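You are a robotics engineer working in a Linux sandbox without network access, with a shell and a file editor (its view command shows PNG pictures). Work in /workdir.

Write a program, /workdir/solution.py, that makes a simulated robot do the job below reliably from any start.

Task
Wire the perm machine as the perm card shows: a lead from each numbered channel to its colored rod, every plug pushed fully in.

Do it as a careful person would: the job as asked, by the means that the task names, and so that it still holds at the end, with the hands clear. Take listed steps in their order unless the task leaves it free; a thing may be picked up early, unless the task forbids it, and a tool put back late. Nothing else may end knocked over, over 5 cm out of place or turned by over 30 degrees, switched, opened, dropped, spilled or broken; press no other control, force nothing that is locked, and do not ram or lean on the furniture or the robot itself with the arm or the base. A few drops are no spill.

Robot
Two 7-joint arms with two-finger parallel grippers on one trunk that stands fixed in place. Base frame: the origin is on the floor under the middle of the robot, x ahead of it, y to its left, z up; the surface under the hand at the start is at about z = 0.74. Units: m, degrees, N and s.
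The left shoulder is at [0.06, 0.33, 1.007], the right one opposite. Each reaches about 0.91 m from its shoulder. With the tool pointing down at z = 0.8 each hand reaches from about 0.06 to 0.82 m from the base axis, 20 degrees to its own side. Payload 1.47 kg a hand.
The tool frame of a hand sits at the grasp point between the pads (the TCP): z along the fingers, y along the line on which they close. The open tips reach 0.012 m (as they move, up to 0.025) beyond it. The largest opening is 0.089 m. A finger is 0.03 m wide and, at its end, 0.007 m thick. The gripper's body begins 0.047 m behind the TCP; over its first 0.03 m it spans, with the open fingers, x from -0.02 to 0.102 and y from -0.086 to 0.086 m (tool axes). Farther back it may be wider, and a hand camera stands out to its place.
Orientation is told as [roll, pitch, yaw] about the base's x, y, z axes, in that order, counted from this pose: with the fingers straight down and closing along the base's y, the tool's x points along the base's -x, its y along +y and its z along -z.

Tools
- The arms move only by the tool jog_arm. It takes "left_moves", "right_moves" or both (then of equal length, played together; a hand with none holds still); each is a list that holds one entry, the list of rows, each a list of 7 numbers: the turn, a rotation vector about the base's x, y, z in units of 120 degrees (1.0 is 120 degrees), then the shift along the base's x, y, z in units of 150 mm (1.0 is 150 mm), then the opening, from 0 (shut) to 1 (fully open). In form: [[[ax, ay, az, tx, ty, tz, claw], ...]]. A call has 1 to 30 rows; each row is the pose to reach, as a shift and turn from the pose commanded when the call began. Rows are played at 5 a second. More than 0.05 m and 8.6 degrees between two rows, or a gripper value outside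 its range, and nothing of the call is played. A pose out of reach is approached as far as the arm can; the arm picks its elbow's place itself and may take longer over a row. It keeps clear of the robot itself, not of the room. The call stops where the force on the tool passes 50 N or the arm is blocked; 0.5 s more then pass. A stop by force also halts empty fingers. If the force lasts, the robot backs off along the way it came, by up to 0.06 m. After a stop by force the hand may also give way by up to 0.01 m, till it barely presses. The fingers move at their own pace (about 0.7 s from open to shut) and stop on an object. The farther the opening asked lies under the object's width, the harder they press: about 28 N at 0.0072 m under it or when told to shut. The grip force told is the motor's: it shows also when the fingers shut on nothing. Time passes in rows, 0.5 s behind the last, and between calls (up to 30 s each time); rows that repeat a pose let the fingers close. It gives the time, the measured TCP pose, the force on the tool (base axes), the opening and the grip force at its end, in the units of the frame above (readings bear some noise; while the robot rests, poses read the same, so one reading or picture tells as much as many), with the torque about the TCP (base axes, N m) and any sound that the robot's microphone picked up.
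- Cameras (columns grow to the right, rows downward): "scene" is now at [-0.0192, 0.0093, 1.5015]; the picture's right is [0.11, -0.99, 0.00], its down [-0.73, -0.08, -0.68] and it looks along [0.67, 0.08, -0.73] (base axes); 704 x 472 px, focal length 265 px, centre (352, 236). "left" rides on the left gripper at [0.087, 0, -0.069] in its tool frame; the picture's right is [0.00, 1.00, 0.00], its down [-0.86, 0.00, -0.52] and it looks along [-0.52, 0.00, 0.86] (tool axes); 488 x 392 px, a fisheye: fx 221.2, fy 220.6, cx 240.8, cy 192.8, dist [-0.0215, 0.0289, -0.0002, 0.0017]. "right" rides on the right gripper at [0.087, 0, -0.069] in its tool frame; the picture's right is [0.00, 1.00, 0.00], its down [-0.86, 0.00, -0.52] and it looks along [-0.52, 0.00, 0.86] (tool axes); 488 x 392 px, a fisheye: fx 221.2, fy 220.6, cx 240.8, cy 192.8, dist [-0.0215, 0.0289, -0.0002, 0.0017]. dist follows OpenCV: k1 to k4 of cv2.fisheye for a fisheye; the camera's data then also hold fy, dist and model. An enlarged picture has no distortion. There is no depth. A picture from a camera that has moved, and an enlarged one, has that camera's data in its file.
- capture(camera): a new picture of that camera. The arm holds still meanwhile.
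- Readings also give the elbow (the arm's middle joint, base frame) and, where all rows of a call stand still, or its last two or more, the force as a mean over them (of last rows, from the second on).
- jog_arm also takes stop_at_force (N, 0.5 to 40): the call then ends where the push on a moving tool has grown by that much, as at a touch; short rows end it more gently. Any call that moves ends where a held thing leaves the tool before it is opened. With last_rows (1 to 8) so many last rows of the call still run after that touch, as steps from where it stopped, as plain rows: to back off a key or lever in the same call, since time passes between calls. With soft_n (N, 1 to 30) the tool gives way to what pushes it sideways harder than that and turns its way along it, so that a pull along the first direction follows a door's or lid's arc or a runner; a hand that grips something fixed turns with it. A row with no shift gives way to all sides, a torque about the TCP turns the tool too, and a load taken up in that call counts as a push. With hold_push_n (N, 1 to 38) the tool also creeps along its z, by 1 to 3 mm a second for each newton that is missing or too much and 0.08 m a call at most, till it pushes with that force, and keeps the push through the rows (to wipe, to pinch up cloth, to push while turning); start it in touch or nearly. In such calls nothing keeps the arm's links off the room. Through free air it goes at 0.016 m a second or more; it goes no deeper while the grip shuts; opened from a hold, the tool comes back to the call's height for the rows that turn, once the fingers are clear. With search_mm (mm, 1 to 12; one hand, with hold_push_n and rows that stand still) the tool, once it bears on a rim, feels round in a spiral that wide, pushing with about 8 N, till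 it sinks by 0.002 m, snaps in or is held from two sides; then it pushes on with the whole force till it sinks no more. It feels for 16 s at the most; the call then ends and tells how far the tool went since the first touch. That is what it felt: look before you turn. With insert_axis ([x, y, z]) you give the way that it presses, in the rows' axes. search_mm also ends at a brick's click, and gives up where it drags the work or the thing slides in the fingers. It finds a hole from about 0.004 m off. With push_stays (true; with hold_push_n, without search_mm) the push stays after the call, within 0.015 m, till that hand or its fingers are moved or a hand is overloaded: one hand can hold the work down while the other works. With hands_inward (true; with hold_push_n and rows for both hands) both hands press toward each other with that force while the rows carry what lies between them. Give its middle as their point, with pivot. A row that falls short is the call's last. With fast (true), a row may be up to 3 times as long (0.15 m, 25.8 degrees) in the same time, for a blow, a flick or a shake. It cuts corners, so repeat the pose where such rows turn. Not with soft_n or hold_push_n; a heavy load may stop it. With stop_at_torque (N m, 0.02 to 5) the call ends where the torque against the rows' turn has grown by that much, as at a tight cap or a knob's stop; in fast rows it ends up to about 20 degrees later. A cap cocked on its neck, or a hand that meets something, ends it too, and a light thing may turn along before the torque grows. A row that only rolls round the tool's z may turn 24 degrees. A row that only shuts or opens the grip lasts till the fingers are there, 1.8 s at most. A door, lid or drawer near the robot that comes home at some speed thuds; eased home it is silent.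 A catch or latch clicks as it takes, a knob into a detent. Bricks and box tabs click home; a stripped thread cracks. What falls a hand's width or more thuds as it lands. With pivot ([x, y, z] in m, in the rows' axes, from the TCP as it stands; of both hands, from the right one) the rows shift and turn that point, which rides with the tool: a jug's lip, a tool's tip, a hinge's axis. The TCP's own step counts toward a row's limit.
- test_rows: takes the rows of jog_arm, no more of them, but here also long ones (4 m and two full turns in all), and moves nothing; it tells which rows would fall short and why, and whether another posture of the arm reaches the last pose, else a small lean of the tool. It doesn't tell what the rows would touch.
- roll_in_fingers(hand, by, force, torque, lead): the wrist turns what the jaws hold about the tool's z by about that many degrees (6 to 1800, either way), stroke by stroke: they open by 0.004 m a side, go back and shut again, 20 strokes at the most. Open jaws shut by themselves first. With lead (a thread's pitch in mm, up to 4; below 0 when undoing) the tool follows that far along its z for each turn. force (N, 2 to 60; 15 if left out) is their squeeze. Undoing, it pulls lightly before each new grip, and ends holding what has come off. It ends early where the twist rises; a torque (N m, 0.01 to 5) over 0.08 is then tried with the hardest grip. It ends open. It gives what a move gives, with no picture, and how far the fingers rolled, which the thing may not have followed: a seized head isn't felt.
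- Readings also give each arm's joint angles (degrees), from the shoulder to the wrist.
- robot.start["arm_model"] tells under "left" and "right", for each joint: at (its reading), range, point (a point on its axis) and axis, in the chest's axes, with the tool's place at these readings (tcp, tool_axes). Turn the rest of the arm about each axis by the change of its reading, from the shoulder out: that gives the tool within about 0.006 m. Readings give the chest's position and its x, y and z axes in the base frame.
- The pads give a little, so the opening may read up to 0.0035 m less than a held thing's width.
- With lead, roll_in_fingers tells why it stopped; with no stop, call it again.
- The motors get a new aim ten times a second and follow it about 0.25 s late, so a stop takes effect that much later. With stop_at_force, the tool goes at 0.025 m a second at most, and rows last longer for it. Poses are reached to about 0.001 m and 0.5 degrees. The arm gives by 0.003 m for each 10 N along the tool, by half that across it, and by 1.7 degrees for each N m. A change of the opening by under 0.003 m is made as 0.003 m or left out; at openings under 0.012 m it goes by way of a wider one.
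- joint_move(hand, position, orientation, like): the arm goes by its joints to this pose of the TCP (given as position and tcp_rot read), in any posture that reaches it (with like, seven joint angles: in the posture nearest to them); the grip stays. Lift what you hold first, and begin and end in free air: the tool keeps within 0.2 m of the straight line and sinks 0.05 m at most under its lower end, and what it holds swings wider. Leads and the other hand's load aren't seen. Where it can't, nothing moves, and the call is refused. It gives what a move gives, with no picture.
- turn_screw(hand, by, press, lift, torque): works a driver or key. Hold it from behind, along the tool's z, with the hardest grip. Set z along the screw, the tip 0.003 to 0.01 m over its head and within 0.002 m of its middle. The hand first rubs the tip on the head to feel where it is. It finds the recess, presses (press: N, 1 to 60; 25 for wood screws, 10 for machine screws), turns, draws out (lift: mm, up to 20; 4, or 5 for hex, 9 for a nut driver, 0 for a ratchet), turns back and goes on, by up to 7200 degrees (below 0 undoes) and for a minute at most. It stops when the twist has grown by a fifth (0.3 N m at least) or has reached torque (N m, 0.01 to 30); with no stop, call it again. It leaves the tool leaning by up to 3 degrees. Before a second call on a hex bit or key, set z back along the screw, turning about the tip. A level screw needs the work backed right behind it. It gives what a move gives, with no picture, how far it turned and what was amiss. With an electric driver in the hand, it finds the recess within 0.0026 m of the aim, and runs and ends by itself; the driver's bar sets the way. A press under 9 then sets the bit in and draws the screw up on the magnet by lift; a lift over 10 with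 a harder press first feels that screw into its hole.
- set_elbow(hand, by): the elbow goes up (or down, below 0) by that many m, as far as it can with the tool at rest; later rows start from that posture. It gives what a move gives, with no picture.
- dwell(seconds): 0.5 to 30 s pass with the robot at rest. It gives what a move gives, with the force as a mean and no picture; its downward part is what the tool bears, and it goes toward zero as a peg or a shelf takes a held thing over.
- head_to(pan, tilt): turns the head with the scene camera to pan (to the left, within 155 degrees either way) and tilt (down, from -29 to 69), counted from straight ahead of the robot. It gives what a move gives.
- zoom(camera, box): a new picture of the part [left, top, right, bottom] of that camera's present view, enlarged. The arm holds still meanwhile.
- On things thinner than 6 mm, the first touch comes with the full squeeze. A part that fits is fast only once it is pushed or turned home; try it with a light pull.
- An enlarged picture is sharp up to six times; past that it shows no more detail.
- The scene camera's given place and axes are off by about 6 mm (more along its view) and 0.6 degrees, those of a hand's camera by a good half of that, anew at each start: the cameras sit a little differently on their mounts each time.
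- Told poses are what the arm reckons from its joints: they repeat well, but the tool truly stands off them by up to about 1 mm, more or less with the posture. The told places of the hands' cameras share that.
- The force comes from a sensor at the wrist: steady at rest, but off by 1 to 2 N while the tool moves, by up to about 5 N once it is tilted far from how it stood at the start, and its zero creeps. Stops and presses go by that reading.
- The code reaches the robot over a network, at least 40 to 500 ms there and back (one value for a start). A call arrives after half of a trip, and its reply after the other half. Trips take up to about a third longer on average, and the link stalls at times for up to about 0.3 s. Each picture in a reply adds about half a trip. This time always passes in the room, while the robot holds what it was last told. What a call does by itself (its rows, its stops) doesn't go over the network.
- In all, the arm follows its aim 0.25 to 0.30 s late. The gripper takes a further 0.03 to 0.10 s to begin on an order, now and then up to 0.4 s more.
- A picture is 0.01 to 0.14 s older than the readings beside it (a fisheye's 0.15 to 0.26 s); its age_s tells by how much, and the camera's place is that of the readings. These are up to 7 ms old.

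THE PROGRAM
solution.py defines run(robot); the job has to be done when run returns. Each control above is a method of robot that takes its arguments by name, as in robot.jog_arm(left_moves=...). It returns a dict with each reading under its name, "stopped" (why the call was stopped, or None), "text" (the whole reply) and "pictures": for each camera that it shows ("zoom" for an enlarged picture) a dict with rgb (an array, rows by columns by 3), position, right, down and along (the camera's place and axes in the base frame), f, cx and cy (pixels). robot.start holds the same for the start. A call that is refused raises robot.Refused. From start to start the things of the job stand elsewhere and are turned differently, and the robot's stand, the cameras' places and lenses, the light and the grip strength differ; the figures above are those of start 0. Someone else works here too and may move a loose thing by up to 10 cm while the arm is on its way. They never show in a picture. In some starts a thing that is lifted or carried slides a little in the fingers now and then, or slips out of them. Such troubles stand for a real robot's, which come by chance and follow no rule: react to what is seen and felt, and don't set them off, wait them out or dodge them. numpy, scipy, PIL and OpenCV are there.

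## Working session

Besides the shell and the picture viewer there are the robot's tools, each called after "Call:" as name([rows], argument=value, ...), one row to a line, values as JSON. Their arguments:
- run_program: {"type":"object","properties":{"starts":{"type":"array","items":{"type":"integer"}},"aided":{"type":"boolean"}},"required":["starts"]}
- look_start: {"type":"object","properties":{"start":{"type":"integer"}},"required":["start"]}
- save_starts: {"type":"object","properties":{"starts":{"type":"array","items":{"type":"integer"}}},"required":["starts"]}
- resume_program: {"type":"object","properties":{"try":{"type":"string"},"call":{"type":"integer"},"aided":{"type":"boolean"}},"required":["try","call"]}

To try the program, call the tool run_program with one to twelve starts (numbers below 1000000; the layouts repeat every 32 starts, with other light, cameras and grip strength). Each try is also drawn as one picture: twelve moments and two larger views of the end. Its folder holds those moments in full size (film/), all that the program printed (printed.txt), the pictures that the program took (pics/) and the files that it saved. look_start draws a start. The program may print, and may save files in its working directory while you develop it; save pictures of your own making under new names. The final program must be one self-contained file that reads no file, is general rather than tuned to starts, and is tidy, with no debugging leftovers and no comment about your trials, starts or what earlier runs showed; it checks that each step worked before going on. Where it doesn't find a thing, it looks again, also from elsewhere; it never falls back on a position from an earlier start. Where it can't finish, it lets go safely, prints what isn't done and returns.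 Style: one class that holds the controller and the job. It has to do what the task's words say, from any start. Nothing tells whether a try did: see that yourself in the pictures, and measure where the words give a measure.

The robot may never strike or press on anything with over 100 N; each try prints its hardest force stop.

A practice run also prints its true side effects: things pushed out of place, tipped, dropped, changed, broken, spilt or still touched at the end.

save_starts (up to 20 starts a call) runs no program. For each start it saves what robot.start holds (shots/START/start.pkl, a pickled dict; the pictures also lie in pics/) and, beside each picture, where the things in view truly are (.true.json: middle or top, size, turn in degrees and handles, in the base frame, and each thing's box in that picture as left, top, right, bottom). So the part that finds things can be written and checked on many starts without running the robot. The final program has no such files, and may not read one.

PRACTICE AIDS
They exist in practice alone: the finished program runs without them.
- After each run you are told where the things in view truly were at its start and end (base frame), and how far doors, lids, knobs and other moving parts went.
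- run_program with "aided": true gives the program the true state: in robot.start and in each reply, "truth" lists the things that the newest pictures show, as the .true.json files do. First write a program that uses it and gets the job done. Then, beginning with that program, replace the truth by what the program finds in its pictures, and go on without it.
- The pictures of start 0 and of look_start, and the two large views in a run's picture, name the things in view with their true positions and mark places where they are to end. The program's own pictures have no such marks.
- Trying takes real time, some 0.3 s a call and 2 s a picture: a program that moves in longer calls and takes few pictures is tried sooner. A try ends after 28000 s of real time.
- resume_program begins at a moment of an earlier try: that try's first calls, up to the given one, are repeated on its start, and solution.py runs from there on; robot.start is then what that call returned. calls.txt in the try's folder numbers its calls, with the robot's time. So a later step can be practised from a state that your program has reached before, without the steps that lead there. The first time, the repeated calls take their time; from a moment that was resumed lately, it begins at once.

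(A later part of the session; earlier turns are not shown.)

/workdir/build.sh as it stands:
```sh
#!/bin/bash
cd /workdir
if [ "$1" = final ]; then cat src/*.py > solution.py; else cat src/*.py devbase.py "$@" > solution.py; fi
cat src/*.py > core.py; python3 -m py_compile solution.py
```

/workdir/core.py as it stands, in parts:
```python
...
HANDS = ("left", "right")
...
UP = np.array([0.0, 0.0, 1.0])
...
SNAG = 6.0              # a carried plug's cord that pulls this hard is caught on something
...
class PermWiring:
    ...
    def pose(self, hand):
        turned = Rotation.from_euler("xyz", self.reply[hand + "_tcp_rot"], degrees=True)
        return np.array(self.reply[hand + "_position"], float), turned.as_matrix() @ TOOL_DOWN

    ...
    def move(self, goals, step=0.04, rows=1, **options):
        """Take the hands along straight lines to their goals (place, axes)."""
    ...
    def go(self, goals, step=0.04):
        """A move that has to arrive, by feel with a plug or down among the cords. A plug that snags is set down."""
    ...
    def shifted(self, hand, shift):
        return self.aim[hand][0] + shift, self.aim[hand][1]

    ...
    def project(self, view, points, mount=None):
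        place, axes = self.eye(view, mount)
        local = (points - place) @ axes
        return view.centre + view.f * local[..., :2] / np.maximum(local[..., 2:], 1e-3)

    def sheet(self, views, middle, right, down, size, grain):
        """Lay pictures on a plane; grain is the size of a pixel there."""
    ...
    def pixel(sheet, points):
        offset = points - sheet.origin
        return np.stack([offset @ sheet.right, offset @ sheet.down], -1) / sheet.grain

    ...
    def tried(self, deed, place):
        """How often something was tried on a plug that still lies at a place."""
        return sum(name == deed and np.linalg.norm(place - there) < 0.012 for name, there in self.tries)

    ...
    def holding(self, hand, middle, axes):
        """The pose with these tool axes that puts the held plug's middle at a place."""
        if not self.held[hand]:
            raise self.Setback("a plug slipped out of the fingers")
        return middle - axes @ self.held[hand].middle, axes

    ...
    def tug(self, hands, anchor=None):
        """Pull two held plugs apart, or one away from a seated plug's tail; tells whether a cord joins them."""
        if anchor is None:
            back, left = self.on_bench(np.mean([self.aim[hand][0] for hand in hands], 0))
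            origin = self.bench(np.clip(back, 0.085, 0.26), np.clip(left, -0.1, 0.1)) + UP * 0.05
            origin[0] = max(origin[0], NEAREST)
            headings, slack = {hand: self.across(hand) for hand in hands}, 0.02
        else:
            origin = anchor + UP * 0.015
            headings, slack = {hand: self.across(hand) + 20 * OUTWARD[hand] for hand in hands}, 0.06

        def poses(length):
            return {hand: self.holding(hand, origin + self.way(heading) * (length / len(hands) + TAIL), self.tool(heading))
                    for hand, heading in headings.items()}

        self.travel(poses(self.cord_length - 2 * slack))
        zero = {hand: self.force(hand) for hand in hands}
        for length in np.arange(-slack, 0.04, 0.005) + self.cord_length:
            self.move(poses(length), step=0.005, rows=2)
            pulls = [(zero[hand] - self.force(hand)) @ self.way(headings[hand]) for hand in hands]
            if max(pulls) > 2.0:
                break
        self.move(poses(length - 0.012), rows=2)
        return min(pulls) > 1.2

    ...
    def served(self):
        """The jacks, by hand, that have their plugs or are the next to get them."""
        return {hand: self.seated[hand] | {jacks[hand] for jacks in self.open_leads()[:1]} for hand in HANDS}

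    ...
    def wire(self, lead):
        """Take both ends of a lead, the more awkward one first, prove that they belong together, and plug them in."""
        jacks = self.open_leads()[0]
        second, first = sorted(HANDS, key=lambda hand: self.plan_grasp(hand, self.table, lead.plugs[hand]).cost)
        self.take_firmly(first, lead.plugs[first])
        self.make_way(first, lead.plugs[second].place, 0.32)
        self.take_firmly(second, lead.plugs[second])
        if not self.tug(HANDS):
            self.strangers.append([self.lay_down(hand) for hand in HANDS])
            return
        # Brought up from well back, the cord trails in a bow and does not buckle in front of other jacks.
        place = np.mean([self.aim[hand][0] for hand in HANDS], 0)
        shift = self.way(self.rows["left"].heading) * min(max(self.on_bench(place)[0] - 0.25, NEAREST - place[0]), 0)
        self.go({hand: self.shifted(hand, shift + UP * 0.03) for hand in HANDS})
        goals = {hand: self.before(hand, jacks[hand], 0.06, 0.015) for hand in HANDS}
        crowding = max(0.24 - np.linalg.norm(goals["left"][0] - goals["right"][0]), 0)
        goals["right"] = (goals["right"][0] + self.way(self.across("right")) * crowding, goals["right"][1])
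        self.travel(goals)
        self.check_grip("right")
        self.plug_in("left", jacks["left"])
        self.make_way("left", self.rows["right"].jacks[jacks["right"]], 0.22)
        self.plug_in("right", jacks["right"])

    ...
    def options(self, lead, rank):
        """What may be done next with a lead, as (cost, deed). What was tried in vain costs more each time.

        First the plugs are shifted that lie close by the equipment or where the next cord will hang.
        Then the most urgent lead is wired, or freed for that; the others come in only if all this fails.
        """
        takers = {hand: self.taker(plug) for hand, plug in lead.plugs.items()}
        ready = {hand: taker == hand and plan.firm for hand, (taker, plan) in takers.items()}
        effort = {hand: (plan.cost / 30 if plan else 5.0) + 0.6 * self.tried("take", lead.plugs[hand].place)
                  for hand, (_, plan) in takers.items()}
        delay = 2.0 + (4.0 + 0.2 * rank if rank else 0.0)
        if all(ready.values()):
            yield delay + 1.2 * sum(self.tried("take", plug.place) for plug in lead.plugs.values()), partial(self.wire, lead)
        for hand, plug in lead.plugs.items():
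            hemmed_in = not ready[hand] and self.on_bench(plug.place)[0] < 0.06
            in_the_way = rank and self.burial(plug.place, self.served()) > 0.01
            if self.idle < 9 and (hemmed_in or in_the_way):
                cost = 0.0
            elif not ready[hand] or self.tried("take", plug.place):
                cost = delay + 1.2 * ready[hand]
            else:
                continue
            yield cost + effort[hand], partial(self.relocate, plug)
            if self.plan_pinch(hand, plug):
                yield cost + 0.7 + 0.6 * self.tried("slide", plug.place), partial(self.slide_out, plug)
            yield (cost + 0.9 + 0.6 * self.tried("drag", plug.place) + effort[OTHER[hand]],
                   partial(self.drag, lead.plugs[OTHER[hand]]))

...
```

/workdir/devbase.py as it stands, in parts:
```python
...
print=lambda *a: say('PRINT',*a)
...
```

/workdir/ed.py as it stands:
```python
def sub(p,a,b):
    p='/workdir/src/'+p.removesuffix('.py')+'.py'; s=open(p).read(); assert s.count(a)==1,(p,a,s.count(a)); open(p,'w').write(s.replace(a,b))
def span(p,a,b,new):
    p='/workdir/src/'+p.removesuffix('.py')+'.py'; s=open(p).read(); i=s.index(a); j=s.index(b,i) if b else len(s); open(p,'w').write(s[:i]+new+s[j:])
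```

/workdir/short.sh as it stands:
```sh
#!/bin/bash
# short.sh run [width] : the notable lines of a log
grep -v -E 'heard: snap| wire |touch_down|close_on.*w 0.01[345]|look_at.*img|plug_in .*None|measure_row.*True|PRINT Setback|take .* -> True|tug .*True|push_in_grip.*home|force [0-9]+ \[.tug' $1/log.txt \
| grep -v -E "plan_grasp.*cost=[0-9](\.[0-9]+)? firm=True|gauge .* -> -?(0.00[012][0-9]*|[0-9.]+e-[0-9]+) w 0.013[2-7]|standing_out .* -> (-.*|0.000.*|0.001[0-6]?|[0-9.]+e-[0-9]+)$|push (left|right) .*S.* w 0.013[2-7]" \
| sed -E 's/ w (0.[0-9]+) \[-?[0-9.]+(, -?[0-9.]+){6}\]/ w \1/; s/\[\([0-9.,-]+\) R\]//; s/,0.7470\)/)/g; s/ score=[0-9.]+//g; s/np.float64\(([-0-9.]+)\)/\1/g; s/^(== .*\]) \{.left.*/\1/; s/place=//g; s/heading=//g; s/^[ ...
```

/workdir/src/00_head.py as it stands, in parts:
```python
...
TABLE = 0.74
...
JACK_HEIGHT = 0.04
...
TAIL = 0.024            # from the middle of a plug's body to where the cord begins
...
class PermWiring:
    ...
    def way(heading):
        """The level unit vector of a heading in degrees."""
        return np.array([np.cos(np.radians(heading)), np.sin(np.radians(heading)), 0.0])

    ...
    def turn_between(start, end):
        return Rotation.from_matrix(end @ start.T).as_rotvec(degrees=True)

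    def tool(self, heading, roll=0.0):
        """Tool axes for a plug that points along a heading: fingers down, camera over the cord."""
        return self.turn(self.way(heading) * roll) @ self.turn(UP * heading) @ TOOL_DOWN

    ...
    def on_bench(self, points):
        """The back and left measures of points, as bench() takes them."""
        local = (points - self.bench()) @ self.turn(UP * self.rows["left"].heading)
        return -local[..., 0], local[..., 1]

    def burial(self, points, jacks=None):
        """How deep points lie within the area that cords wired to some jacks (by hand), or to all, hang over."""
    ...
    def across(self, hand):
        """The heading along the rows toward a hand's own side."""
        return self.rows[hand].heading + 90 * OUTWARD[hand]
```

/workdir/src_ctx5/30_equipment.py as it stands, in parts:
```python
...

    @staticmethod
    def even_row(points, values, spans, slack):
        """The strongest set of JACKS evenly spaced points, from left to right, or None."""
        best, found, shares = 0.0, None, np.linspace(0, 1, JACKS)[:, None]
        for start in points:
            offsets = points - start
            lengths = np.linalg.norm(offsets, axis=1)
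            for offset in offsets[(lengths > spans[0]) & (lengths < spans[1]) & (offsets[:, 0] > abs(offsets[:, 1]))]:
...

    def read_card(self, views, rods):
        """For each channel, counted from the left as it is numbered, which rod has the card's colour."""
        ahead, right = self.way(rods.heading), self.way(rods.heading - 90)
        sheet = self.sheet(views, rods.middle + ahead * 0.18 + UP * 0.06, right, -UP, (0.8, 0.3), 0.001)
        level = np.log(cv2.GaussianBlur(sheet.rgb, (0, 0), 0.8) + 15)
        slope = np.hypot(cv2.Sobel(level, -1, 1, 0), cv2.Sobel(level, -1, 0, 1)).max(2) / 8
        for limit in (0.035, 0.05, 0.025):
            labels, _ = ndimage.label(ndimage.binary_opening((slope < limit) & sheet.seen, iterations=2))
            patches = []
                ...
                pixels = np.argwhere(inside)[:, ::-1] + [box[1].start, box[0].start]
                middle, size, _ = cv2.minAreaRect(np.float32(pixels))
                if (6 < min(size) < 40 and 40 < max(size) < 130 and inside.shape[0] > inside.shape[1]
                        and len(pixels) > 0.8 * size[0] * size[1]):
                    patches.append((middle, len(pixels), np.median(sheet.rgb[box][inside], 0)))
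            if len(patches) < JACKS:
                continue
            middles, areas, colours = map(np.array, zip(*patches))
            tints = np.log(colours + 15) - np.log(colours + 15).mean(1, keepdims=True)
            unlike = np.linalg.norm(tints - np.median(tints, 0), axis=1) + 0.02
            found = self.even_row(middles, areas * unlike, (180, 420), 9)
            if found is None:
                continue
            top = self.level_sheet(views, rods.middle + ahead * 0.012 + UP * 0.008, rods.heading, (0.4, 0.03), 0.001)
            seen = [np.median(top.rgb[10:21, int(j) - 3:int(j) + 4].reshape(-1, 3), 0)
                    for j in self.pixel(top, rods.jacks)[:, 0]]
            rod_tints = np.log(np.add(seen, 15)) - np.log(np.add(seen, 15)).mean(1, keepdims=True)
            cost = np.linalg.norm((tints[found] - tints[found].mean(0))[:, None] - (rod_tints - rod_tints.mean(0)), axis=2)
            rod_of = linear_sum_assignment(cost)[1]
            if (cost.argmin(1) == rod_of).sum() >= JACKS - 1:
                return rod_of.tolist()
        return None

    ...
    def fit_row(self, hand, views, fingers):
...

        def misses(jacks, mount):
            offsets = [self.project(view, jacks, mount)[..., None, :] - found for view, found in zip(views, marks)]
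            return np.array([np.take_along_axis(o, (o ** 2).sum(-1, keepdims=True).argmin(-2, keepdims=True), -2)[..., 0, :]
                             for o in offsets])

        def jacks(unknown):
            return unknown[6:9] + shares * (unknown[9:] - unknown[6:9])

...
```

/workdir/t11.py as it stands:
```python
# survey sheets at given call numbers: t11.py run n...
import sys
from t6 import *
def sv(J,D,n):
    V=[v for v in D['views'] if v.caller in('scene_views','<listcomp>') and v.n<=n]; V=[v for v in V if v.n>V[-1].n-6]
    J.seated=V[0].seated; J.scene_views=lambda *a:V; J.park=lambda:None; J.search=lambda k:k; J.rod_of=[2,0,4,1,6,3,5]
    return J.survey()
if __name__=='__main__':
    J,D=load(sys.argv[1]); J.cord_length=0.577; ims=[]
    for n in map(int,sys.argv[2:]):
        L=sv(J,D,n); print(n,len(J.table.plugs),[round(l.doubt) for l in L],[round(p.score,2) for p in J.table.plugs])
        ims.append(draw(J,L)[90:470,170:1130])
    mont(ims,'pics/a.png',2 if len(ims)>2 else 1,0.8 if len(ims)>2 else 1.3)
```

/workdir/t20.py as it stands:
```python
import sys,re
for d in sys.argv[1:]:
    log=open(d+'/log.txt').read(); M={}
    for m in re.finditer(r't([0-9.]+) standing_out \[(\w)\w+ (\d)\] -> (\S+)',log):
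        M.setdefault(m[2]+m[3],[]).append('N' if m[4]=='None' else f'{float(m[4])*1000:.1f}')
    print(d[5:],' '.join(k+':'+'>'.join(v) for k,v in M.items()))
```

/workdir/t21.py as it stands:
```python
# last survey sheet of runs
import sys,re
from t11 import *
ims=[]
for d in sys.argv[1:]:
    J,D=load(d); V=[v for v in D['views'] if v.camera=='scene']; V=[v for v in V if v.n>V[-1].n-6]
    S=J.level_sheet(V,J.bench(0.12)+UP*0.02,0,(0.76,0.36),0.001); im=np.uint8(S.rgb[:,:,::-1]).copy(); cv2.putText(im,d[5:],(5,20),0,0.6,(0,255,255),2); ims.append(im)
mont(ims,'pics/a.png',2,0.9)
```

Call:
run_program(starts=[0,3,12,14,7,5])

```text
start 0: the program ran to its end; ended at 1323 s after 814 calls; force stops 0; side effects: none; picture: runs/041_start0/film.png
truly, at the start (base frame, m): perm lead middle [0.515, 0.022, 0.744]; perm lead plug middle [0.491, 0.314, 0.747], turned -9.0 degrees; perm lead plug middle [0.583, -0.268, 0.747], turned 158.0 degrees; perm lead middle [0.464, 0.204, 0.742]; perm lead plug middle [0.445, 0.514, 0.747], turned 164.0 degrees; perm lead plug middle [0.486, -0.106, 0.747], turned 22.0 degrees; perm lead middle [0.524, 0.065, 0.742]; perm lead plug middle [0.509, 0.373, 0.747], turned 168.0 degrees; perm lead plug middle [0.539, -0.242, 0.747], turned 30.0 degrees; perm lead middle [0.51, 0.163, 0.744]; perm lead plug middle [0.483, 0.472, 0.747], turned 165.0 degrees; perm lead plug middle [0.541, -0.145, 0.747], turned 174.0 degrees; perm lead middle [0.689, 0.227, 0.743]; perm lead plug middle [0.683, 0.538, 0.747], turned 25.0 degrees; perm lead plug middle [0.677, -0.08, 0.747], turned -113.0 degrees; perm lead middle [0.592, 0.206, 0.742]
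truly, at the end (base frame, m): perm lead middle [0.555, 0.041, 0.755]; perm lead plug middle [0.696, 0.185, 0.78], turned 68.0 degrees; perm lead plug middle [0.696, -0.135, 0.78], turned 152.0 degrees; perm lead middle [0.578, 0.051, 0.762]; perm lead plug middle [0.696, 0.265, 0.78], turned 67.0 degrees; perm lead plug middle [0.696, -0.175, 0.78], turned 101.0 degrees; perm lead middle [0.557, 0.207, 0.755]; perm lead plug middle [0.696, 0.385, 0.78], turned 48.0 degrees; perm lead plug middle [0.696, 0.065, 0.78], turned -92.0 degrees; perm lead middle [0.58, 0.199, 0.762]; perm lead plug middle [0.696, 0.425, 0.78], turned -85.0 degrees; perm lead plug middle [0.696, -0.015, 0.78], turned -92.0 degrees; perm lead middle [0.578, 0.13, 0.757]; perm lead plug middle [0.696, -0.095, 0.78], turned -92.0 degrees; perm lead middle [0.562, 0.157, 0.754]; perm lead plug middle [0.696, 0.305, 0.78], turned -3.0 degrees

start 3: the program ran to its end; ended at 1126 s after 697 calls; force stops 0; side effects: none; picture: runs/041_start3/film.png
truly, at the start (base frame, m): perm lead middle [0.315, 0.047, 0.742]; perm lead plug middle [0.336, 0.357, 0.747], turned 24.0 degrees; perm lead plug middle [0.293, -0.263, 0.747], turned 15.0 degrees; perm lead middle [0.283, -0.042, 0.742]; perm lead plug middle [0.301, 0.269, 0.747], turned 157.0 degrees; perm lead plug middle [0.265, -0.352, 0.747], turned 15.0 degrees; perm lead middle [0.344, -0.105, 0.742]; perm lead plug middle [0.354, 0.205, 0.747], turned 160.0 degrees; perm lead plug middle [0.334, -0.416, 0.747], turned 17.0 degrees; perm lead middle [0.45, 0.02, 0.743]; perm lead plug middle [0.509, 0.324, 0.747], turned 11.0 degrees; perm lead plug middle [0.319, -0.248, 0.747], turned 138.0 degrees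; perm lead middle [0.41, -0.115, 0.742]; perm lead plug middle [0.415, 0.196, 0.747], turned 54.0 degrees; perm lead plug middle [0.405, -0.425, 0.747], turned 158.0 degrees; perm lead middle [0.55, -0.162, 0.742]
truly, at the end (base frame, m): perm lead middle [0.431, -0.157, 0.76]; perm lead plug middle [0.546, 0.065, 0.78], turned -52.0 degrees; perm lead plug middle [0.546, -0.375, 0.78], turned 164.0 degrees; perm lead middle [0.432, 0.002, 0.761]; perm lead plug middle [0.546, 0.225, 0.78], turned 79.0 degrees; perm lead plug middle [0.546, -0.215, 0.78], turned -84.0 degrees; perm lead middle [0.409, 0.016, 0.755]; perm lead plug middle [0.546, 0.185, 0.78], turned 18.0 degrees; perm lead plug middle [0.546, -0.135, 0.78], turned 169.0 degrees; perm lead middle [0.43, -0.076, 0.756]; perm lead plug middle [0.546, 0.145, 0.78], turned 16.0 degrees; perm lead plug middle [0.546, -0.295, 0.78], turned -155.0 degrees; perm lead middle [0.402, -0.167, 0.754]; perm lead plug middle [0.546, -0.015, 0.78], turned 57.0 degrees; perm lead plug middle [0.546, -0.335, 0.78], turned 135.0 degrees; perm lead middle [0.399, -0.097, 0.754]

start 12: the program ran to its end; ended at 1261 s after 791 calls; force stops 0; side effects: none; picture: runs/041_start12/film.png
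truly, at the start (base frame, m): perm lead middle [0.327, 0.081, 0.742]; perm lead plug middle [0.318, 0.39, 0.747], turned 161.0 degrees; perm lead plug middle [0.344, -0.229, 0.747], turned 21.0 degrees; perm lead middle [0.362, 0.253, 0.743]; perm lead plug middle [0.373, 0.554, 0.747], turned 22.0 degrees; perm lead plug middle [0.262, -0.025, 0.747], turned -175.0 degrees; perm lead middle [0.41, 0.17, 0.742]; perm lead plug middle [0.409, 0.481, 0.747], turned 162.0 degrees; perm lead plug middle [0.412, -0.141, 0.747], turned 19.0 degrees; perm lead middle [0.528, 0.199, 0.742]; perm lead plug middle [0.475, 0.503, 0.747], turned 158.0 degrees; perm lead plug middle [0.58, -0.107, 0.747], turned 127.0 degrees; perm lead middle [0.468, 0.09, 0.742]; perm lead plug middle [0.471, 0.401, 0.747], turned 39.0 degrees; perm lead plug middle [0.464, -0.221, 0.747], turned 160.0 degrees; perm lead middle [0.499, 0.212, 0.744]
truly, at the end (base frame, m): perm lead middle [0.477, 0.206, 0.761]; perm lead plug middle [0.596, 0.425, 0.78], turned 64.0 degrees; perm lead plug middle [0.596, -0.015, 0.781], turned -10.0 degrees; perm lead middle [0.48, 0.047, 0.762]; perm lead plug middle [0.596, 0.265, 0.779], turned -5.0 degrees; perm lead plug middle [0.596, -0.175, 0.78], turned 100.0 degrees; perm lead middle [0.454, 0.226, 0.755]; perm lead plug middle [0.596, 0.385, 0.78], turned -3.0 degrees; perm lead plug middle [0.596, 0.065, 0.78], turned 107.0 degrees; perm lead middle [0.463, 0.147, 0.756]; perm lead plug middle [0.596, 0.305, 0.78], turned 34.0 degrees; perm lead plug middle [0.595, 0.025, 0.78], turned 101.0 degrees; perm lead middle [0.452, 0.028, 0.755]; perm lead plug middle [0.596, 0.185, 0.78], turned 40.0 degrees; perm lead plug middle [0.596, -0.135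, 0.78], turned 96.0 degrees; perm lead middle [0.479, 0.125, 0.76]

start 14: the program ran to its end; ended at 1258 s after 731 calls; force stops 0; side effects: none; picture: runs/041_start14/film.png
truly, at the start (base frame, m): perm lead middle [0.249, 0.17, 0.742]; perm lead plug middle [0.259, 0.481, 0.747], turned 20.0 degrees; perm lead plug middle [0.238, -0.14, 0.747], turned 17.0 degrees; perm lead middle [0.303, 0.105, 0.742]; perm lead plug middle [0.33, 0.415, 0.747], turned 156.0 degrees; perm lead plug middle [0.276, -0.204, 0.747], turned 13.0 degrees; perm lead middle [0.346, 0.028, 0.742]; perm lead plug middle [0.363, 0.338, 0.747], turned 158.0 degrees; perm lead plug middle [0.33, -0.282, 0.747], turned 16.0 degrees; perm lead middle [0.384, 0.129, 0.743]; perm lead plug middle [0.387, 0.438, 0.747], turned 162.0 degrees; perm lead plug middle [0.31, -0.165, 0.747], turned -141.0 degrees; perm lead middle [0.411, 0.029, 0.742]; perm lead plug middle [0.414, 0.339, 0.747], turned 22.0 degrees; perm lead plug middle [0.409, -0.279, 0.747], turned 171.0 degrees; perm lead middle [0.469, 0.216, 0.743]
truly, at the end (base frame, m): perm lead middle [0.427, 0.149, 0.76]; perm lead plug middle [0.546, 0.375, 0.78], turned 108.0 degrees; perm lead plug middle [0.546, -0.065, 0.78], turned 99.0 degrees; perm lead middle [0.432, -0.005, 0.76]; perm lead plug middle [0.546, 0.215, 0.78], turned 77.0 degrees; perm lead plug middle [0.546, -0.225, 0.78], turned 101.0 degrees; perm lead middle [0.418, 0.012, 0.756]; perm lead plug middle [0.546, 0.135, 0.78], turned 83.0 degrees; perm lead plug middle [0.546, -0.185, 0.78], turned 113.0 degrees; perm lead middle [0.423, 0.138, 0.755]; perm lead plug middle [0.546, 0.335, 0.78], turned -84.0 degrees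; perm lead plug middle [0.546, 0.015, 0.78], turned 68.0 degrees; perm lead middle [0.432, 0.069, 0.754]; perm lead plug middle [0.546, 0.295, 0.78], turned -63.0 degrees; perm lead plug middle [0.546, -0.145, 0.78], turned 167.0 degrees; perm lead middle [0.413, 0.056, 0.756]

start 7: the program ran to its end; ended at 1215 s after 736 calls; force stops 0; side effects: none; picture: runs/041_start7/film.png
truly, at the start (base frame, m): perm lead middle [0.298, 0.138, 0.742]; perm lead plug middle [0.308, 0.449, 0.747], turned 20.0 degrees; perm lead plug middle [0.288, -0.172, 0.747], turned 17.0 degrees; perm lead middle [0.34, 0.102, 0.742]; perm lead plug middle [0.34, 0.413, 0.747], turned 161.0 degrees; perm lead plug middle [0.34, -0.209, 0.747], turned 18.0 degrees; perm lead middle [0.364, 0.026, 0.742]; perm lead plug middle [0.376, 0.337, 0.747], turned 159.0 degrees; perm lead plug middle [0.353, -0.284, 0.747], turned 17.0 degrees; perm lead middle [0.492, 0.175, 0.742]; perm lead plug middle [0.474, 0.485, 0.747], turned 164.0 degrees; perm lead plug middle [0.51, -0.135, 0.747], turned 97.0 degrees; perm lead middle [0.43, 0.026, 0.742]; perm lead plug middle [0.422, 0.335, 0.747], turned 32.0 degrees; perm lead plug middle [0.444, -0.283, 0.747], turned 161.0 degrees; perm lead middle [0.431, 0.145, 0.744]
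truly, at the end (base frame, m): perm lead middle [0.426, 0.153, 0.76]; perm lead plug middle [0.546, 0.375, 0.78], turned 82.0 degrees; perm lead plug middle [0.546, -0.065, 0.78], turned 152.0 degrees; perm lead middle [0.431, -0.008, 0.76]; perm lead plug middle [0.546, 0.215, 0.78], turned 73.0 degrees; perm lead plug middle [0.546, -0.225, 0.78], turned 144.0 degrees; perm lead middle [0.415, 0.153, 0.755]; perm lead plug middle [0.546, 0.335, 0.78], turned 53.0 degrees; perm lead plug middle [0.545, 0.015, 0.779], turned -161.0 degrees; perm lead middle [0.4, 0.048, 0.753]; perm lead plug middle [0.546, 0.175, 0.78], turned 48.0 degrees; perm lead plug middle [0.546, -0.105, 0.78], turned 145.0 degrees; perm lead middle [0.412, -0.013, 0.754]; perm lead plug middle [0.546, 0.135, 0.78], turned 82.0 degrees; perm lead plug middle [0.546, -0.185, 0.78], turned 121.0 degrees; perm lead middle [0.409, 0.12, 0.757]

start 5: the program ran to its end; ended at 1423 s after 787 calls; force stops 0; side effects: none; picture: runs/041_start5/film.png
truly, at the start (base frame, m): perm lead middle [0.306, 0.113, 0.742]; perm lead plug middle [0.293, 0.423, 0.747], turned 25.0 degrees; perm lead plug middle [0.32, -0.197, 0.747], turned 23.0 degrees; perm lead middle [0.355, 0.194, 0.743]; perm lead plug middle [0.355, 0.502, 0.747], turned 158.0 degrees; perm lead plug middle [0.454, -0.082, 0.748], turned 19.0 degrees; perm lead middle [0.397, 0.106, 0.742]; perm lead plug middle [0.416, 0.416, 0.747], turned 158.0 degrees; perm lead plug middle [0.379, -0.204, 0.747], turned 16.0 degrees; perm lead middle [0.432, 0.2, 0.742]; perm lead plug middle [0.426, 0.511, 0.747], turned 161.0 degrees; perm lead plug middle [0.439, -0.111, 0.747], turned 156.0 degrees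; perm lead middle [0.566, 0.023, 0.746]; perm lead plug middle [0.578, 0.333, 0.747], turned -179.0 degrees; perm lead plug middle [0.56, -0.286, 0.747], turned 7.0 degrees; perm lead middle [0.515, 0.191, 0.742]
truly, at the end (base frame, m): perm lead middle [0.478, 0.204, 0.76]; perm lead plug middle [0.596, 0.425, 0.78], turned -87.0 degrees; perm lead plug middle [0.596, -0.015, 0.78], turned 96.0 degrees; perm lead middle [0.485, 0.063, 0.76]; perm lead plug middle [0.596, 0.265, 0.78], turned -56.0 degrees; perm lead plug middle [0.596, -0.175, 0.78], turned -90.0 degrees; perm lead middle [0.472, 0.195, 0.755]; perm lead plug middle [0.596, 0.385, 0.78], turned 62.0 degrees; perm lead plug middle [0.596, 0.065, 0.78], turned 98.0 degrees; perm lead middle [0.459, 0.032, 0.753]; perm lead plug middle [0.596, 0.185, 0.78], turned 40.0 degrees; perm lead plug middle [0.596, -0.135, 0.78], turned -154.0 degrees; perm lead middle [0.452, 0.087, 0.754]; perm lead plug middle [0.596, 0.225, 0.78], turned 90.0 degrees; perm lead plug middle [0.596, -0.055, 0.78], turned 90.0 degrees; perm lead middle [0.449, 0.166, 0.752]
```

```bash
cd /workdir; for s in 0 3 12 14 7 5; do echo "#### $s"; ./short.sh runs/041_start$s 125 | sed -E 's/search  ->.*/search/' | grep -v -E "^[0-9]+ (lay_down|plan_grasp|close_on  ->)|gauge .*w 0.01(39|4[0-9])$|^== |^END|   push .*S" | awk '!seen[$0]++'; done; python3 t20.py runs/041_* | cut -c1-220; python3 t21.py runs/041_start*
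```

```text
#### 0
65 relocate [{(0.6772,-0.0807) -101.8}] -> None
159 take [left {(0.6763,0.4610) 57.72}] -> False w 0.0145
164 relocate [{(0.6763,0.4610) 57.72}] -> None
203 set_down [left] -> None
206 set_down [right] -> None
206 go [{ [(0.4593,-0.1013,0.8421) R]}] SETBACK the left and right hand did not get where it was sent ('(0.5592,0.4967,0.8285
231 take [left {(0.5753,0.5179) 93.13}] -> False w 0.0137
236 relocate [{(0.5753,0.5179) 93.13}] -> None
251 close_on  SETBACK the fingers did not close on a plug
251 take [right {(0.6092,-0.1462) -83.7}] SETBACK the fingers did not close on a plug
251 relocate [{(0.6092,-0.1462) -83.7}] SETBACK the fingers did not close on a plug
278 drag [{(0.6034,0.4715) 86.74}] -> None
530 take [right {(0.5176,-0.1271) -51.69}] -> False w 0.0132
535 relocate [{(0.5176,-0.1271) -51.69}] -> None
PRINT All leads are wired as the card shows.
#### 3
58 take [left {(0.5062,0.2337) 90.36}] -> False w 0.0071
63 relocate [{(0.5062,0.2337) 90.36}] -> None
83 slide_out [{(0.5300,0.1481) 92.5}] -> None
218 push_in_grip [left ] -> started
223 push_from_behind [left 3] -> None
397 push_in_grip [right ] -> started
402 push_from_behind [right 5] -> None
560 push_in_grip [right ] -> started
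565 push_from_behind [right 6] -> None
643 push_in_grip [right ] -> started
648 push_from_behind [right 2] -> None
PRINT All leads are wired as the card shows.
#### 12
65 relocate [{(0.2618,-0.0255) -117.7}] -> None
77 close_on  SETBACK there is no room for the hand at a plug
77 slide_out [{(0.5955,0.3342) 83.88}] SETBACK there is no room for the hand at a plug
   !!STOP 95 stopped in row 2 (right hand): the held thing left the tool; the commanded pose is now the measured one
97 slide_out [{(0.5787,-0.1075) -78.47}] -> None
122 drag [{(0.5903,-0.2873) -89.37}] -> None
147 drag [{(0.3880,-0.2943) -90.21}] -> None
200 push_in_grip [left ] -> started
205 push_from_behind [left 5] -> None
249 gauge [right] -> 0.0012 w 0.014
270 gauge [right] -> 0.0014 w 0.014
291 gauge [right] -> 0.0014 w 0.014
324 close_on  SETBACK the fingers did not close on a plug
324 take [right {(0.5012,-0.0692) -65.13}] SETBACK the fingers did not close on a plug
324 relocate [{(0.5012,-0.0692) -65.13}] SETBACK the fingers did not close on a plug
351 drag [{(0.5140,0.4809) 74.14}] -> None
PRINT All leads are wired as the card shows.
#### 14
   force 60 ['slide_out', 'advance'] {'left': [2.1, -0.4, 3.4]}
62 slide_out [{(0.5265,0.3716) 83.01}] -> None
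80 gauge [right] -> 0.0014 w 0.014
102 gauge [right] -> 0.0018 w 0.014
124 gauge [right] -> 0.0018 w 0.014
135 push_in_grip [right ] -> started
140 push_from_behind [right 3] -> None
342 set_down [left] -> None
345 set_down [right] -> None
345 go [{ [(0.3398,-0.1638,0.8421) R]}] SETBACK the left and right hand did not get where it was sent ('(0.3470,0.4298,0.8280
446 take [left {(0.3485,0.4337) 83.81}] -> False w 0.0072
451 relocate [{(0.3485,0.4337) 83.81}] -> None
PRINT All leads are wired as the card shows.
#### 7
   force 59 ['slide_out', 'advance'] {'left': [1.8, 0.0, 3.7]}
61 slide_out [{(0.5197,0.3536) 89.08}] -> None
291 push_in_grip [right ] -> started
296 push_from_behind [right 4] -> None
343 plug_in [left 6] SETBACK a plug slid or slipped in the fingers
415 push_in_grip [left ] -> started
420 push_from_behind [left 6] -> None
   push right -1.9/-0 -0.3/0 1.9/0 2.0/3 1.9/7 1.9/11 off [ 0.  -1.6] w 0.0132
511 push_in_grip [right ] -> missed
PRINT All leads are wired as the card shows.
#### 5
63 slide_out [{(0.5774,0.3334) 88.34}] -> None
159 take [right {(0.4709,-0.1152) -103.4}] -> False w 0.0136
164 relocate [{(0.4709,-0.1152) -103.4}] -> None
   force 258 ['grip', 'close_on'] {'right': [-0.9, 1.5, 4.4]}
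258 close_on  SETBACK the fingers did not close on a plug
258 take [right {(0.4541,-0.0855) -54.89}] SETBACK the fingers did not close on a plug
258 relocate [{(0.4541,-0.0855) -54.89}] SETBACK the fingers did not close on a plug
285 drag [{(0.3544,0.5027) 83.89}] -> None
301 take [right {(0.3970,0.0011) -82.76}] -> False w 0.0136
306 relocate [{(0.3970,0.0011) -82.76}] -> None
   force 576 ['wire', 'advance'] {'left': [0.5, -4.7, -1.2], 'right': [1.7, 4.8, -1.6]}
579 set_down [left] -> None
582 set_down [right] -> None
582 go [{ [(0.3596,-0.1412,0.8385) R]}] SETBACK the left and right hand did not get where it was sent ('(0.3615,0.4367,0.8155
PRINT All leads are wired as the card shows.
041_start0 l5:-0.2>0.4 r3:-0.2>1.4 l3:-0.6>0.2 r1:0.4>0.6 l2:-0.2>0.4 r4:0.0>0.2 l6:-0.6>0.2 r5:-0.8>0.8 l1:0.2>0.6 r0:-0.8>0.6 l4:0.0>0.2 r6:0.0>-0.2 l0:0.0>0.2 r2:-0.2>0.2
041_start12 l5:-2.0>-1.2 r3:-1.8>0.6 l3:-1.6>-1.0 r1:-1.6>0.8 l2:-1.6>-1.6 r4:0.0>-0.4 l6:-1.6>-1.4 r5:0.0>-0.4 l1:-0.8>-0.6 r0:0.0>0.2 l4:-0.6>-0.6 r6:-0.2>-0.2 l0:-0.8>-0.8 r2:-0.8>-1.0
041_start14 l5:-1.0>-0.2 r3:-0.6>0.4 l3:-0.8>-0.2 r1:-0.4>-0.4 l2:-1.0>-0.2 r4:-0.4>-0.4 l6:-1.0>-0.6 r5:-0.6>-0.6 l1:-0.4>-0.2 r0:-0.2>-0.4 l4:-1.0>-0.2 r6:-0.6>-0.6 l0:-0.8>-0.6 r2:-0.4>-0.4
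041_start3 l5:-0.6>-0.4 r3:-0.2>0.0 l3:-0.6>0.0 r1:-0.4>-0.2 l2:0.4>0.2 r4:-0.2>-0.6 l6:-0.4>-0.6 r5:-0.8>-0.8 l1:-0.6>-0.2 r0:-0.6>-0.4 l4:-0.4>-0.6 r6:-1.0>-0.6 l0:-0.4>-0.4 r2:-1.2>-1.0
041_start5 l5:0.0>0.0 r3:-0.4>0.0 l3:0.2>0.2 r1:-0.4>0.6 l2:-0.2>0.4 r4:-0.2>0.2 l6:0.2>0.4 r5:0.2>0.2 l1:0.0>0.0 r0:-0.6>-0.2 l4:-0.4>0.2 r6:0.0>0.0 l0:-0.4>-0.4 r2:-0.2>0.0
041_start7 l5:-1.6>-1.0 r3:0.0>0.0 l3:-1.2>-1.0 r1:-0.4>-0.2 l2:-1.6>-1.0 r4:-0.2>0.0 l6:-2.6>-0.6 r5:-0.2>0.0 l1:-1.6>-0.8 r0:1.2>0.8 l4:-1.4>-1.2 r6:-0.2>0.0 l0:-1.6>-1.4 r2:-0.4>-0.4
```

View /workdir/pics/a.png

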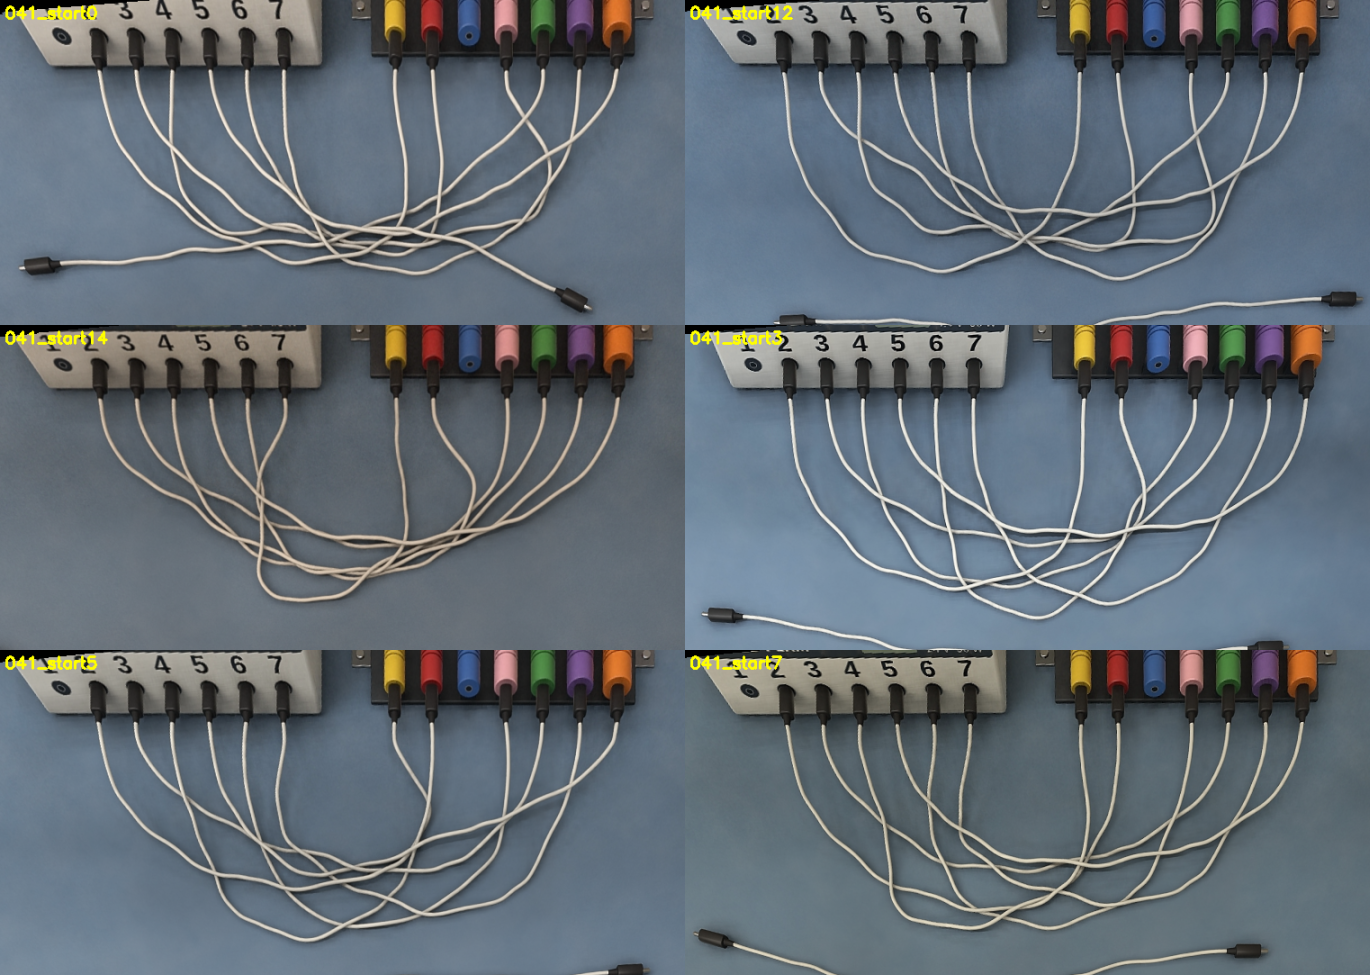

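```bash
cd /workdir && awk '$1~/^(19[0-9]|20[0-9])-/ || ($1=="force" && $2>190 && $2<208)' runs/041_start0/log.txt | cut -c1-330; echo; awk '$1~/^(33[0-9]|34[0-5])-/ || ($1=="force" && $2>330 && $2<346)' runs/041_start14/log.txt | cut -c1-330; echo;  awk '$1~/^(56[0-9]|57[0-9]|58[0-2])-/ || ($1=="force" && $2>560 && $2<583)' runs/041_start5/log.txt | cut -c1-330; sed -n '194,203p' runs/041_start0/calls.txt | tr '\n' ';'; sed -n '568,578p' runs/041_start5/calls.txt | tr '\n' ';'; grep "^==" runs/041_start0/log.txt | cut -c1-70 | sed -n 3,6p;  grep "^==" runs/041_start5/log.txt | cut -c1-70 | sed -n 9,12p; grep "^==" runs/041_start14/log.txt | cut -c1-70 | sed -n 4,7p
```

```text
   force 198 ['tug', 'wire'] {'left': [-0.6, -2.5, 0.7], 'right': [-0.1, 3.3, 0.3]}
191-199 t335.6 tug [[left right]] -> True
200-203 t345.6 set_down [left] -> None
203-206 t353.1 set_down [right] -> None
199-206 t353.1 go [{[(0.4596,0.4961,0.8385) R] [(0.4593,-0.1013,0.8421) R]}] SETBACK the left and right hand did not get where it was sent ('(0.5592,0.4967,0.8285)', [0.1, 0.3, 89.8], [-18.0, 20.9, -0.6, 114.0, 0.7, 45.3, -109.2]) ('(0.5650,-0.0994,0.8186)', [-0.3, -0.4, -90.2], [16.7, 27.1, 8.8, 106.5, -5.7, 47.3, -61.3])

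   force 337 ['tug', 'wire'] {'left': [0.2, -4.1, -0.7], 'right': [0.1, 3.3, -0.6]}
330-338 t594.5 tug [[left right]] -> True
339-342 t604.3 set_down [left] -> None
342-345 t612.5 set_down [right] -> None
338-345 t612.5 go [{[(0.3402,0.4320,0.8385) R] [(0.3398,-0.1638,0.8421) R]}] SETBACK the left and right hand did not get where it was sent ('(0.3470,0.4298,0.8280)', [0.0, 0.4, 89.7], [-12.9, -17.9, -7.0, 160.8, -2.9, 37.1, -107.5]) ('(0.3454,-0.1633,0.8185)', [0.1, 0.1, -89.8], [-5.7, -13.3, 37.9, 156.1, 14.3, 35.1, -70.4])

562-562 t1047.2 plan_grasp  -> {cost=0 firm=True opening=0.021}
563-564 t1055.2 touch_down [left [(0.3692,0.4280,0.7655) R]] -> -0.0001
562-565 t1056.8 close_on  -> -0.0001 w 0.0136 [-0.3 -0.2 -0.1]
566-568 t1060.5 gauge [left] -> 0.0012 w 0.0136
   force 573 ['tug', 'wire'] {'left': [-0.1, -2.3, -0.6], 'right': [0.9, 1.9, -0.5]}
   force 574 ['tug', 'wire'] {'left': [0.0, -3.9, -0.4], 'right': [1.2, 3.7, -0.6]}
568-575 t1071.3 tug [[left right]] -> True
   force 576 ['wire', 'advance'] {'left': [0.5, -4.7, -1.2], 'right': [1.7, 4.8, -1.6]}
576-579 t1081.9 set_down [left] -> None
579-582 t1090.7 set_down [right] -> None
575-582 t1090.7 go [{[(0.3592,0.4521,0.8385) R] [(0.3596,-0.1412,0.8385) R]}] SETBACK the left and right hand did not get where it was sent ('(0.3615,0.4367,0.8155)', [0.0, 0.0, 90.0], [-12.8, -12.3, -7.1, 158.5, -2.7, 33.7, -107.5]) ('(0.3627,-0.1400,0.8153)', [0.0, -0.1, -89.7], [-14.8, -7.4, 48.0, 151.0, 9.7, 34.4, -65.4])
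194 328.6 s jog_arm;195 329.6 s jog_arm;196 330.7 s jog_arm;197 332.6 s jog_arm;198 333.8 s jog_arm;199 335.6 s jog_arm;200 338.8 s jog_arm;201 341.6 s jog_arm;202 342.9 s jog_arm;203 345.6 s jog_arm;568 1060.9 s zoom;569 1063.4 s jog_arm;570 1064.8 s jog_arm;571 1066.1 s jog_arm;572 1067.4 s jog_arm;573 1068.7 s jog_arm;574 1070.0 s jog_arm;575 1071.3 s jog_arm;576 1073.7 s jog_arm;577 1077.6 s jog_arm;578 1079.0 s jog_arm;== 152 t236.3 survey 12 0.578 [11, 11, 9, 104, 16, 9] {'left': {5}, 'r
== 173 t281.9 survey 12 0.578 [10, 11, 11, 104, 17, 9] {'left': {5}, '
== 224 t377.9 survey 12 0.578 [12, 10, 17, 16, 11, 9] {'left': {5}, 'r
== 245 t426.4 survey 12 0.578 [7, 13, 17, 16, 10, 9] {'left': {5}, 'ri
== 393 t743.3 survey 8 0.578 [10, 114, 8, 12] {'left': {2, 3, 5}, 'rig
== 471 t881.3 survey 6 0.578 [13, 9, 28] {'left': {2, 3, 5, 6}, 'right
== 550 t1017.7 survey 4 0.578 [14, 11] {'left': {1, 2, 3, 5, 6}, 'righ
== 597 t1113.2 survey 4 0.578 [11, 10] {'left': {1, 2, 3, 5, 6}, 'righ
== 232 t400.5 survey 10 0.576 [7, 9, 9, 7, 7] {'left': {3, 5}, 'right'
== 312 t538.5 survey 8 0.576 [13, 13, 7, 7] {'left': {2, 3, 5}, 'right
== 360 t633.7 survey 8 0.576 [8, 13, 13, 7] {'left': {2, 3, 5}, 'right
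== 439 t765.6 survey 6 0.576 [11, 8, 7] {'left': {2, 3, 5, 6}, 'right'
```

```bash
cd /workdir && cat > e6.py <<'E'
from ed import *
sub('70_job','self.go({hand: self.shifted(hand, shift + UP * 0.03) for hand in HANDS})','self.move({hand: self.shifted(hand, shift + UP * 0.01) for hand in HANDS}, stop_at_force=SNAG)')
sub('60_wire','poses(length - 0.012), rows=2','poses(length - 0.015), rows=2')
E
python3 e6.py; ./build.sh; awk 'length>120{print FILENAME":"FNR": "$0}' src/*.py; python3 -m pyflakes core.py 2>&1 | head; python3 - <<'E'
import re
s=open('/workdir/core.py').read()
for n in re.findall(r'^([A-Z_]+) =',s,re.M)+re.findall(r'def (\w+)',s):
    if len(re.findall(r'\b'+n+r'\b',s))<2: print('unused',n)
E
```

```text
src/30_equipment.py:66:             cost = np.linalg.norm((tints[found] - tints[found].mean(0))[:, None] - (rod_tints - rod_tints.mean(0)), axis=2)
src/30_equipment.py:147:             return np.array([np.take_along_axis(o, (o ** 2).sum(-1, keepdims=True).argmin(-2, keepdims=True), -2)[..., 0, :]
src/30_equipment.py:156:                                    unknown[:3] / 0.01, unknown[3:6] / 0.1, (unknown[8::3] - TABLE - JACK_HEIGHT) / 0.0002])
src/40_table.py:26:             small = cv2.resize(np.float32(image), None, fx=grain / 0.004, fy=grain / 0.004, interpolation=cv2.INTER_AREA)
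src/40_table.py:41:         sheet.dark = np.float32(np.where(sheet.top, np.where(sheet.light > 0.3, 0.7 * bridged, dark), beyond) * sheet.seen)
src/50_grasp.py:27:         points = plug.place + along[:, None, None] * self.way(plug.heading) + across[:, None] * self.way(plug.heading + 90)
src/50_grasp.py:182:             cost += 0.15 * (np.abs((offsets * ways).sum(1) - 0.09) < 0.09) * (np.abs(np.cross(offsets, ways)[:, 2]) < 0.022)
src/60_wire.py:16:             return {hand: self.holding(hand, origin + self.way(heading) * (length / len(hands) + TAIL), self.tool(heading))
src/60_wire.py:48:             lead, spin = self.aim[hand][0] - self.pose(hand)[0], self.turn_between(self.pose(hand)[1], self.aim[hand][1])
src/70_job.py:139:             yield delay + 1.2 * sum(self.tried("take", plug.place) for plug in lead.plugs.values()), partial(self.wire, lead)
python3.13: No module named pyflakes
unused __init__
```

```bash
cd /workdir && cat > e7.py <<'E'
from ed import *
span('30_equipment','            tints = np.log(colours + 15)','            unlike =','''            tints = self.tints(colours)
''')
span('30_equipment','            rod_tints = np.log(np.add(seen, 15))','            rod_of = linear_sum','''            card_tints, rod_tints = (group - group.mean(0) for group in (tints[found], self.tints(seen)))
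            cost = np.linalg.norm(card_tints[:, None] - rod_tints, axis=2)
''')
sub('30_equipment','''    def read_card(self''','''    @staticmethod
    def tints(colours):
        """Colours with their brightness taken out."""
        levels = np.log(np.add(colours, 15))
        return levels - levels.mean(1, keepdims=True)

    def read_card(self''')
span('30_equipment','        def misses(jacks, mount):','        def jacks(unknown):','''        def nearest(offsets):
            which = (offsets ** 2).sum(-1, keepdims=True).argmin(-2, keepdims=True)
            return np.take_along_axis(offsets, which, -2)[..., 0, :]

        def misses(jacks, mount):
            return np.array([nearest(self.project(view, jacks, mount)[..., None, :] - found)
                             for view, found in zip(views, marks)])

''')
sub('30_equipment','''                                   unknown[:3] / 0.01, unknown[3:6] / 0.1, (unknown[8::3] - TABLE - JACK_HEIGHT) / 0.0002])''',
'''                                   unknown[:3] / 0.01, unknown[3:6] / 0.1,
                                   (unknown[8::3] - TABLE - JACK_HEIGHT) / 0.0002])''')
sub('40_table','''            small = cv2.resize(np.float32(image), None, fx=grain / 0.004, fy=grain / 0.004, interpolation=cv2.INTER_AREA)
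''','''            scale = grain / 0.004
            small = cv2.resize(np.float32(image), None, fx=scale, fy=scale, interpolation=cv2.INTER_AREA)
''')
sub('40_table','''        sheet.dark = np.float32(np.where(sheet.top, np.where(sheet.light > 0.3, 0.7 * bridged, dark), beyond) * sheet.seen)
''','''        dark = np.where(sheet.light > 0.3, 0.7 * bridged, dark)
        sheet.dark = np.float32(np.where(sheet.top, dark, beyond) * sheet.seen)
''')
sub('50_grasp','''        points = plug.place + along[:, None, None] * self.way(plug.heading) + across[:, None] * self.way(plug.heading + 90)
        pixels = self.pixel(sheet, points)
''','''        pixels = self.pixel(sheet, plug.place + along[:, None, None] * self.way(plug.heading)
                            + across[:, None] * self.way(plug.heading + 90))
''')
sub('50_grasp','''            cost += 0.15 * (np.abs((offsets * ways).sum(1) - 0.09) < 0.09) * (np.abs(np.cross(offsets, ways)[:, 2]) < 0.022)
''','''            along, aside = (offsets * ways).sum(1), np.cross(offsets, ways)[:, 2]
            cost += 0.15 * ((along > 0) & (along < 0.18) & (np.abs(aside) < 0.022))
''')
sub('60_wire','''            return {hand: self.holding(hand, origin + self.way(heading) * (length / len(hands) + TAIL), self.tool(heading))
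''','''            radius = length / len(hands) + TAIL
            return {hand: self.holding(hand, origin + self.way(heading) * radius, self.tool(heading))
''')
sub('60_wire','''            lead, spin = self.aim[hand][0] - self.pose(hand)[0], self.turn_between(self.pose(hand)[1], self.aim[hand][1])
''','''            lead = self.aim[hand][0] - self.pose(hand)[0]
            spin = self.turn_between(self.pose(hand)[1], self.aim[hand][1])
''')
span('70_job','        effort = {hand: (plan.cost','            yield cost + effort[hand]','''        failures = {hand: self.tried("take", plug.place) for hand, plug in lead.plugs.items()}
        effort = {hand: (plan.cost / 30 if plan else 5.0) + 0.6 * failures[hand] for hand, (_, plan) in takers.items()}
        delay = 2.0 + (4.0 + 0.2 * rank if rank else 0.0)
        if all(ready.values()):
            yield delay + 1.2 * sum(failures.values()), partial(self.wire, lead)
        for hand, plug in lead.plugs.items():
            hemmed_in = not ready[hand] and self.on_bench(plug.place)[0] < 0.06
            in_the_way = rank and self.burial(plug.place, self.served()) > 0.01
            if self.idle < 9 and (hemmed_in or in_the_way):
                cost = 0.0
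            elif not ready[hand] or failures[hand]:
                cost = delay + 1.2 * ready[hand]
            else:
                continue
''')
E
python3 e7.py; ./build.sh; awk 'length>120{print FILENAME":"FNR": "$0}' src/*.py; sed -n '/def read_card/,/return None/p' src/30_equipment.py | tail -22; cp -r src src_ctx6
```

```text
                pixels = np.argwhere(inside)[:, ::-1] + [box[1].start, box[0].start]
                middle, size, _ = cv2.minAreaRect(np.float32(pixels))
                if (6 < min(size) < 40 and 40 < max(size) < 130 and inside.shape[0] > inside.shape[1]
                        and len(pixels) > 0.8 * size[0] * size[1]):
                    patches.append((middle, len(pixels), np.median(sheet.rgb[box][inside], 0)))
            if len(patches) < JACKS:
                continue
            middles, areas, colours = map(np.array, zip(*patches))
            tints = self.tints(colours)
            unlike = np.linalg.norm(tints - np.median(tints, 0), axis=1) + 0.02
            found = self.even_row(middles, areas * unlike, (180, 420), 9)
            if found is None:
                continue
            top = self.level_sheet(views, rods.middle + ahead * 0.012 + UP * 0.008, rods.heading, (0.4, 0.03), 0.001)
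            seen = [np.median(top.rgb[10:21, int(j) - 3:int(j) + 4].reshape(-1, 3), 0)
                    for j in self.pixel(top, rods.jacks)[:, 0]]
            card_tints, rod_tints = (group - group.mean(0) for group in (tints[found], self.tints(seen)))
            cost = np.linalg.norm(card_tints[:, None] - rod_tints, axis=2)
            rod_of = linear_sum_assignment(cost)[1]
            if (cost.argmin(1) == rod_of).sum() >= JACKS - 1:
                return rod_of.tolist()
        return None
```

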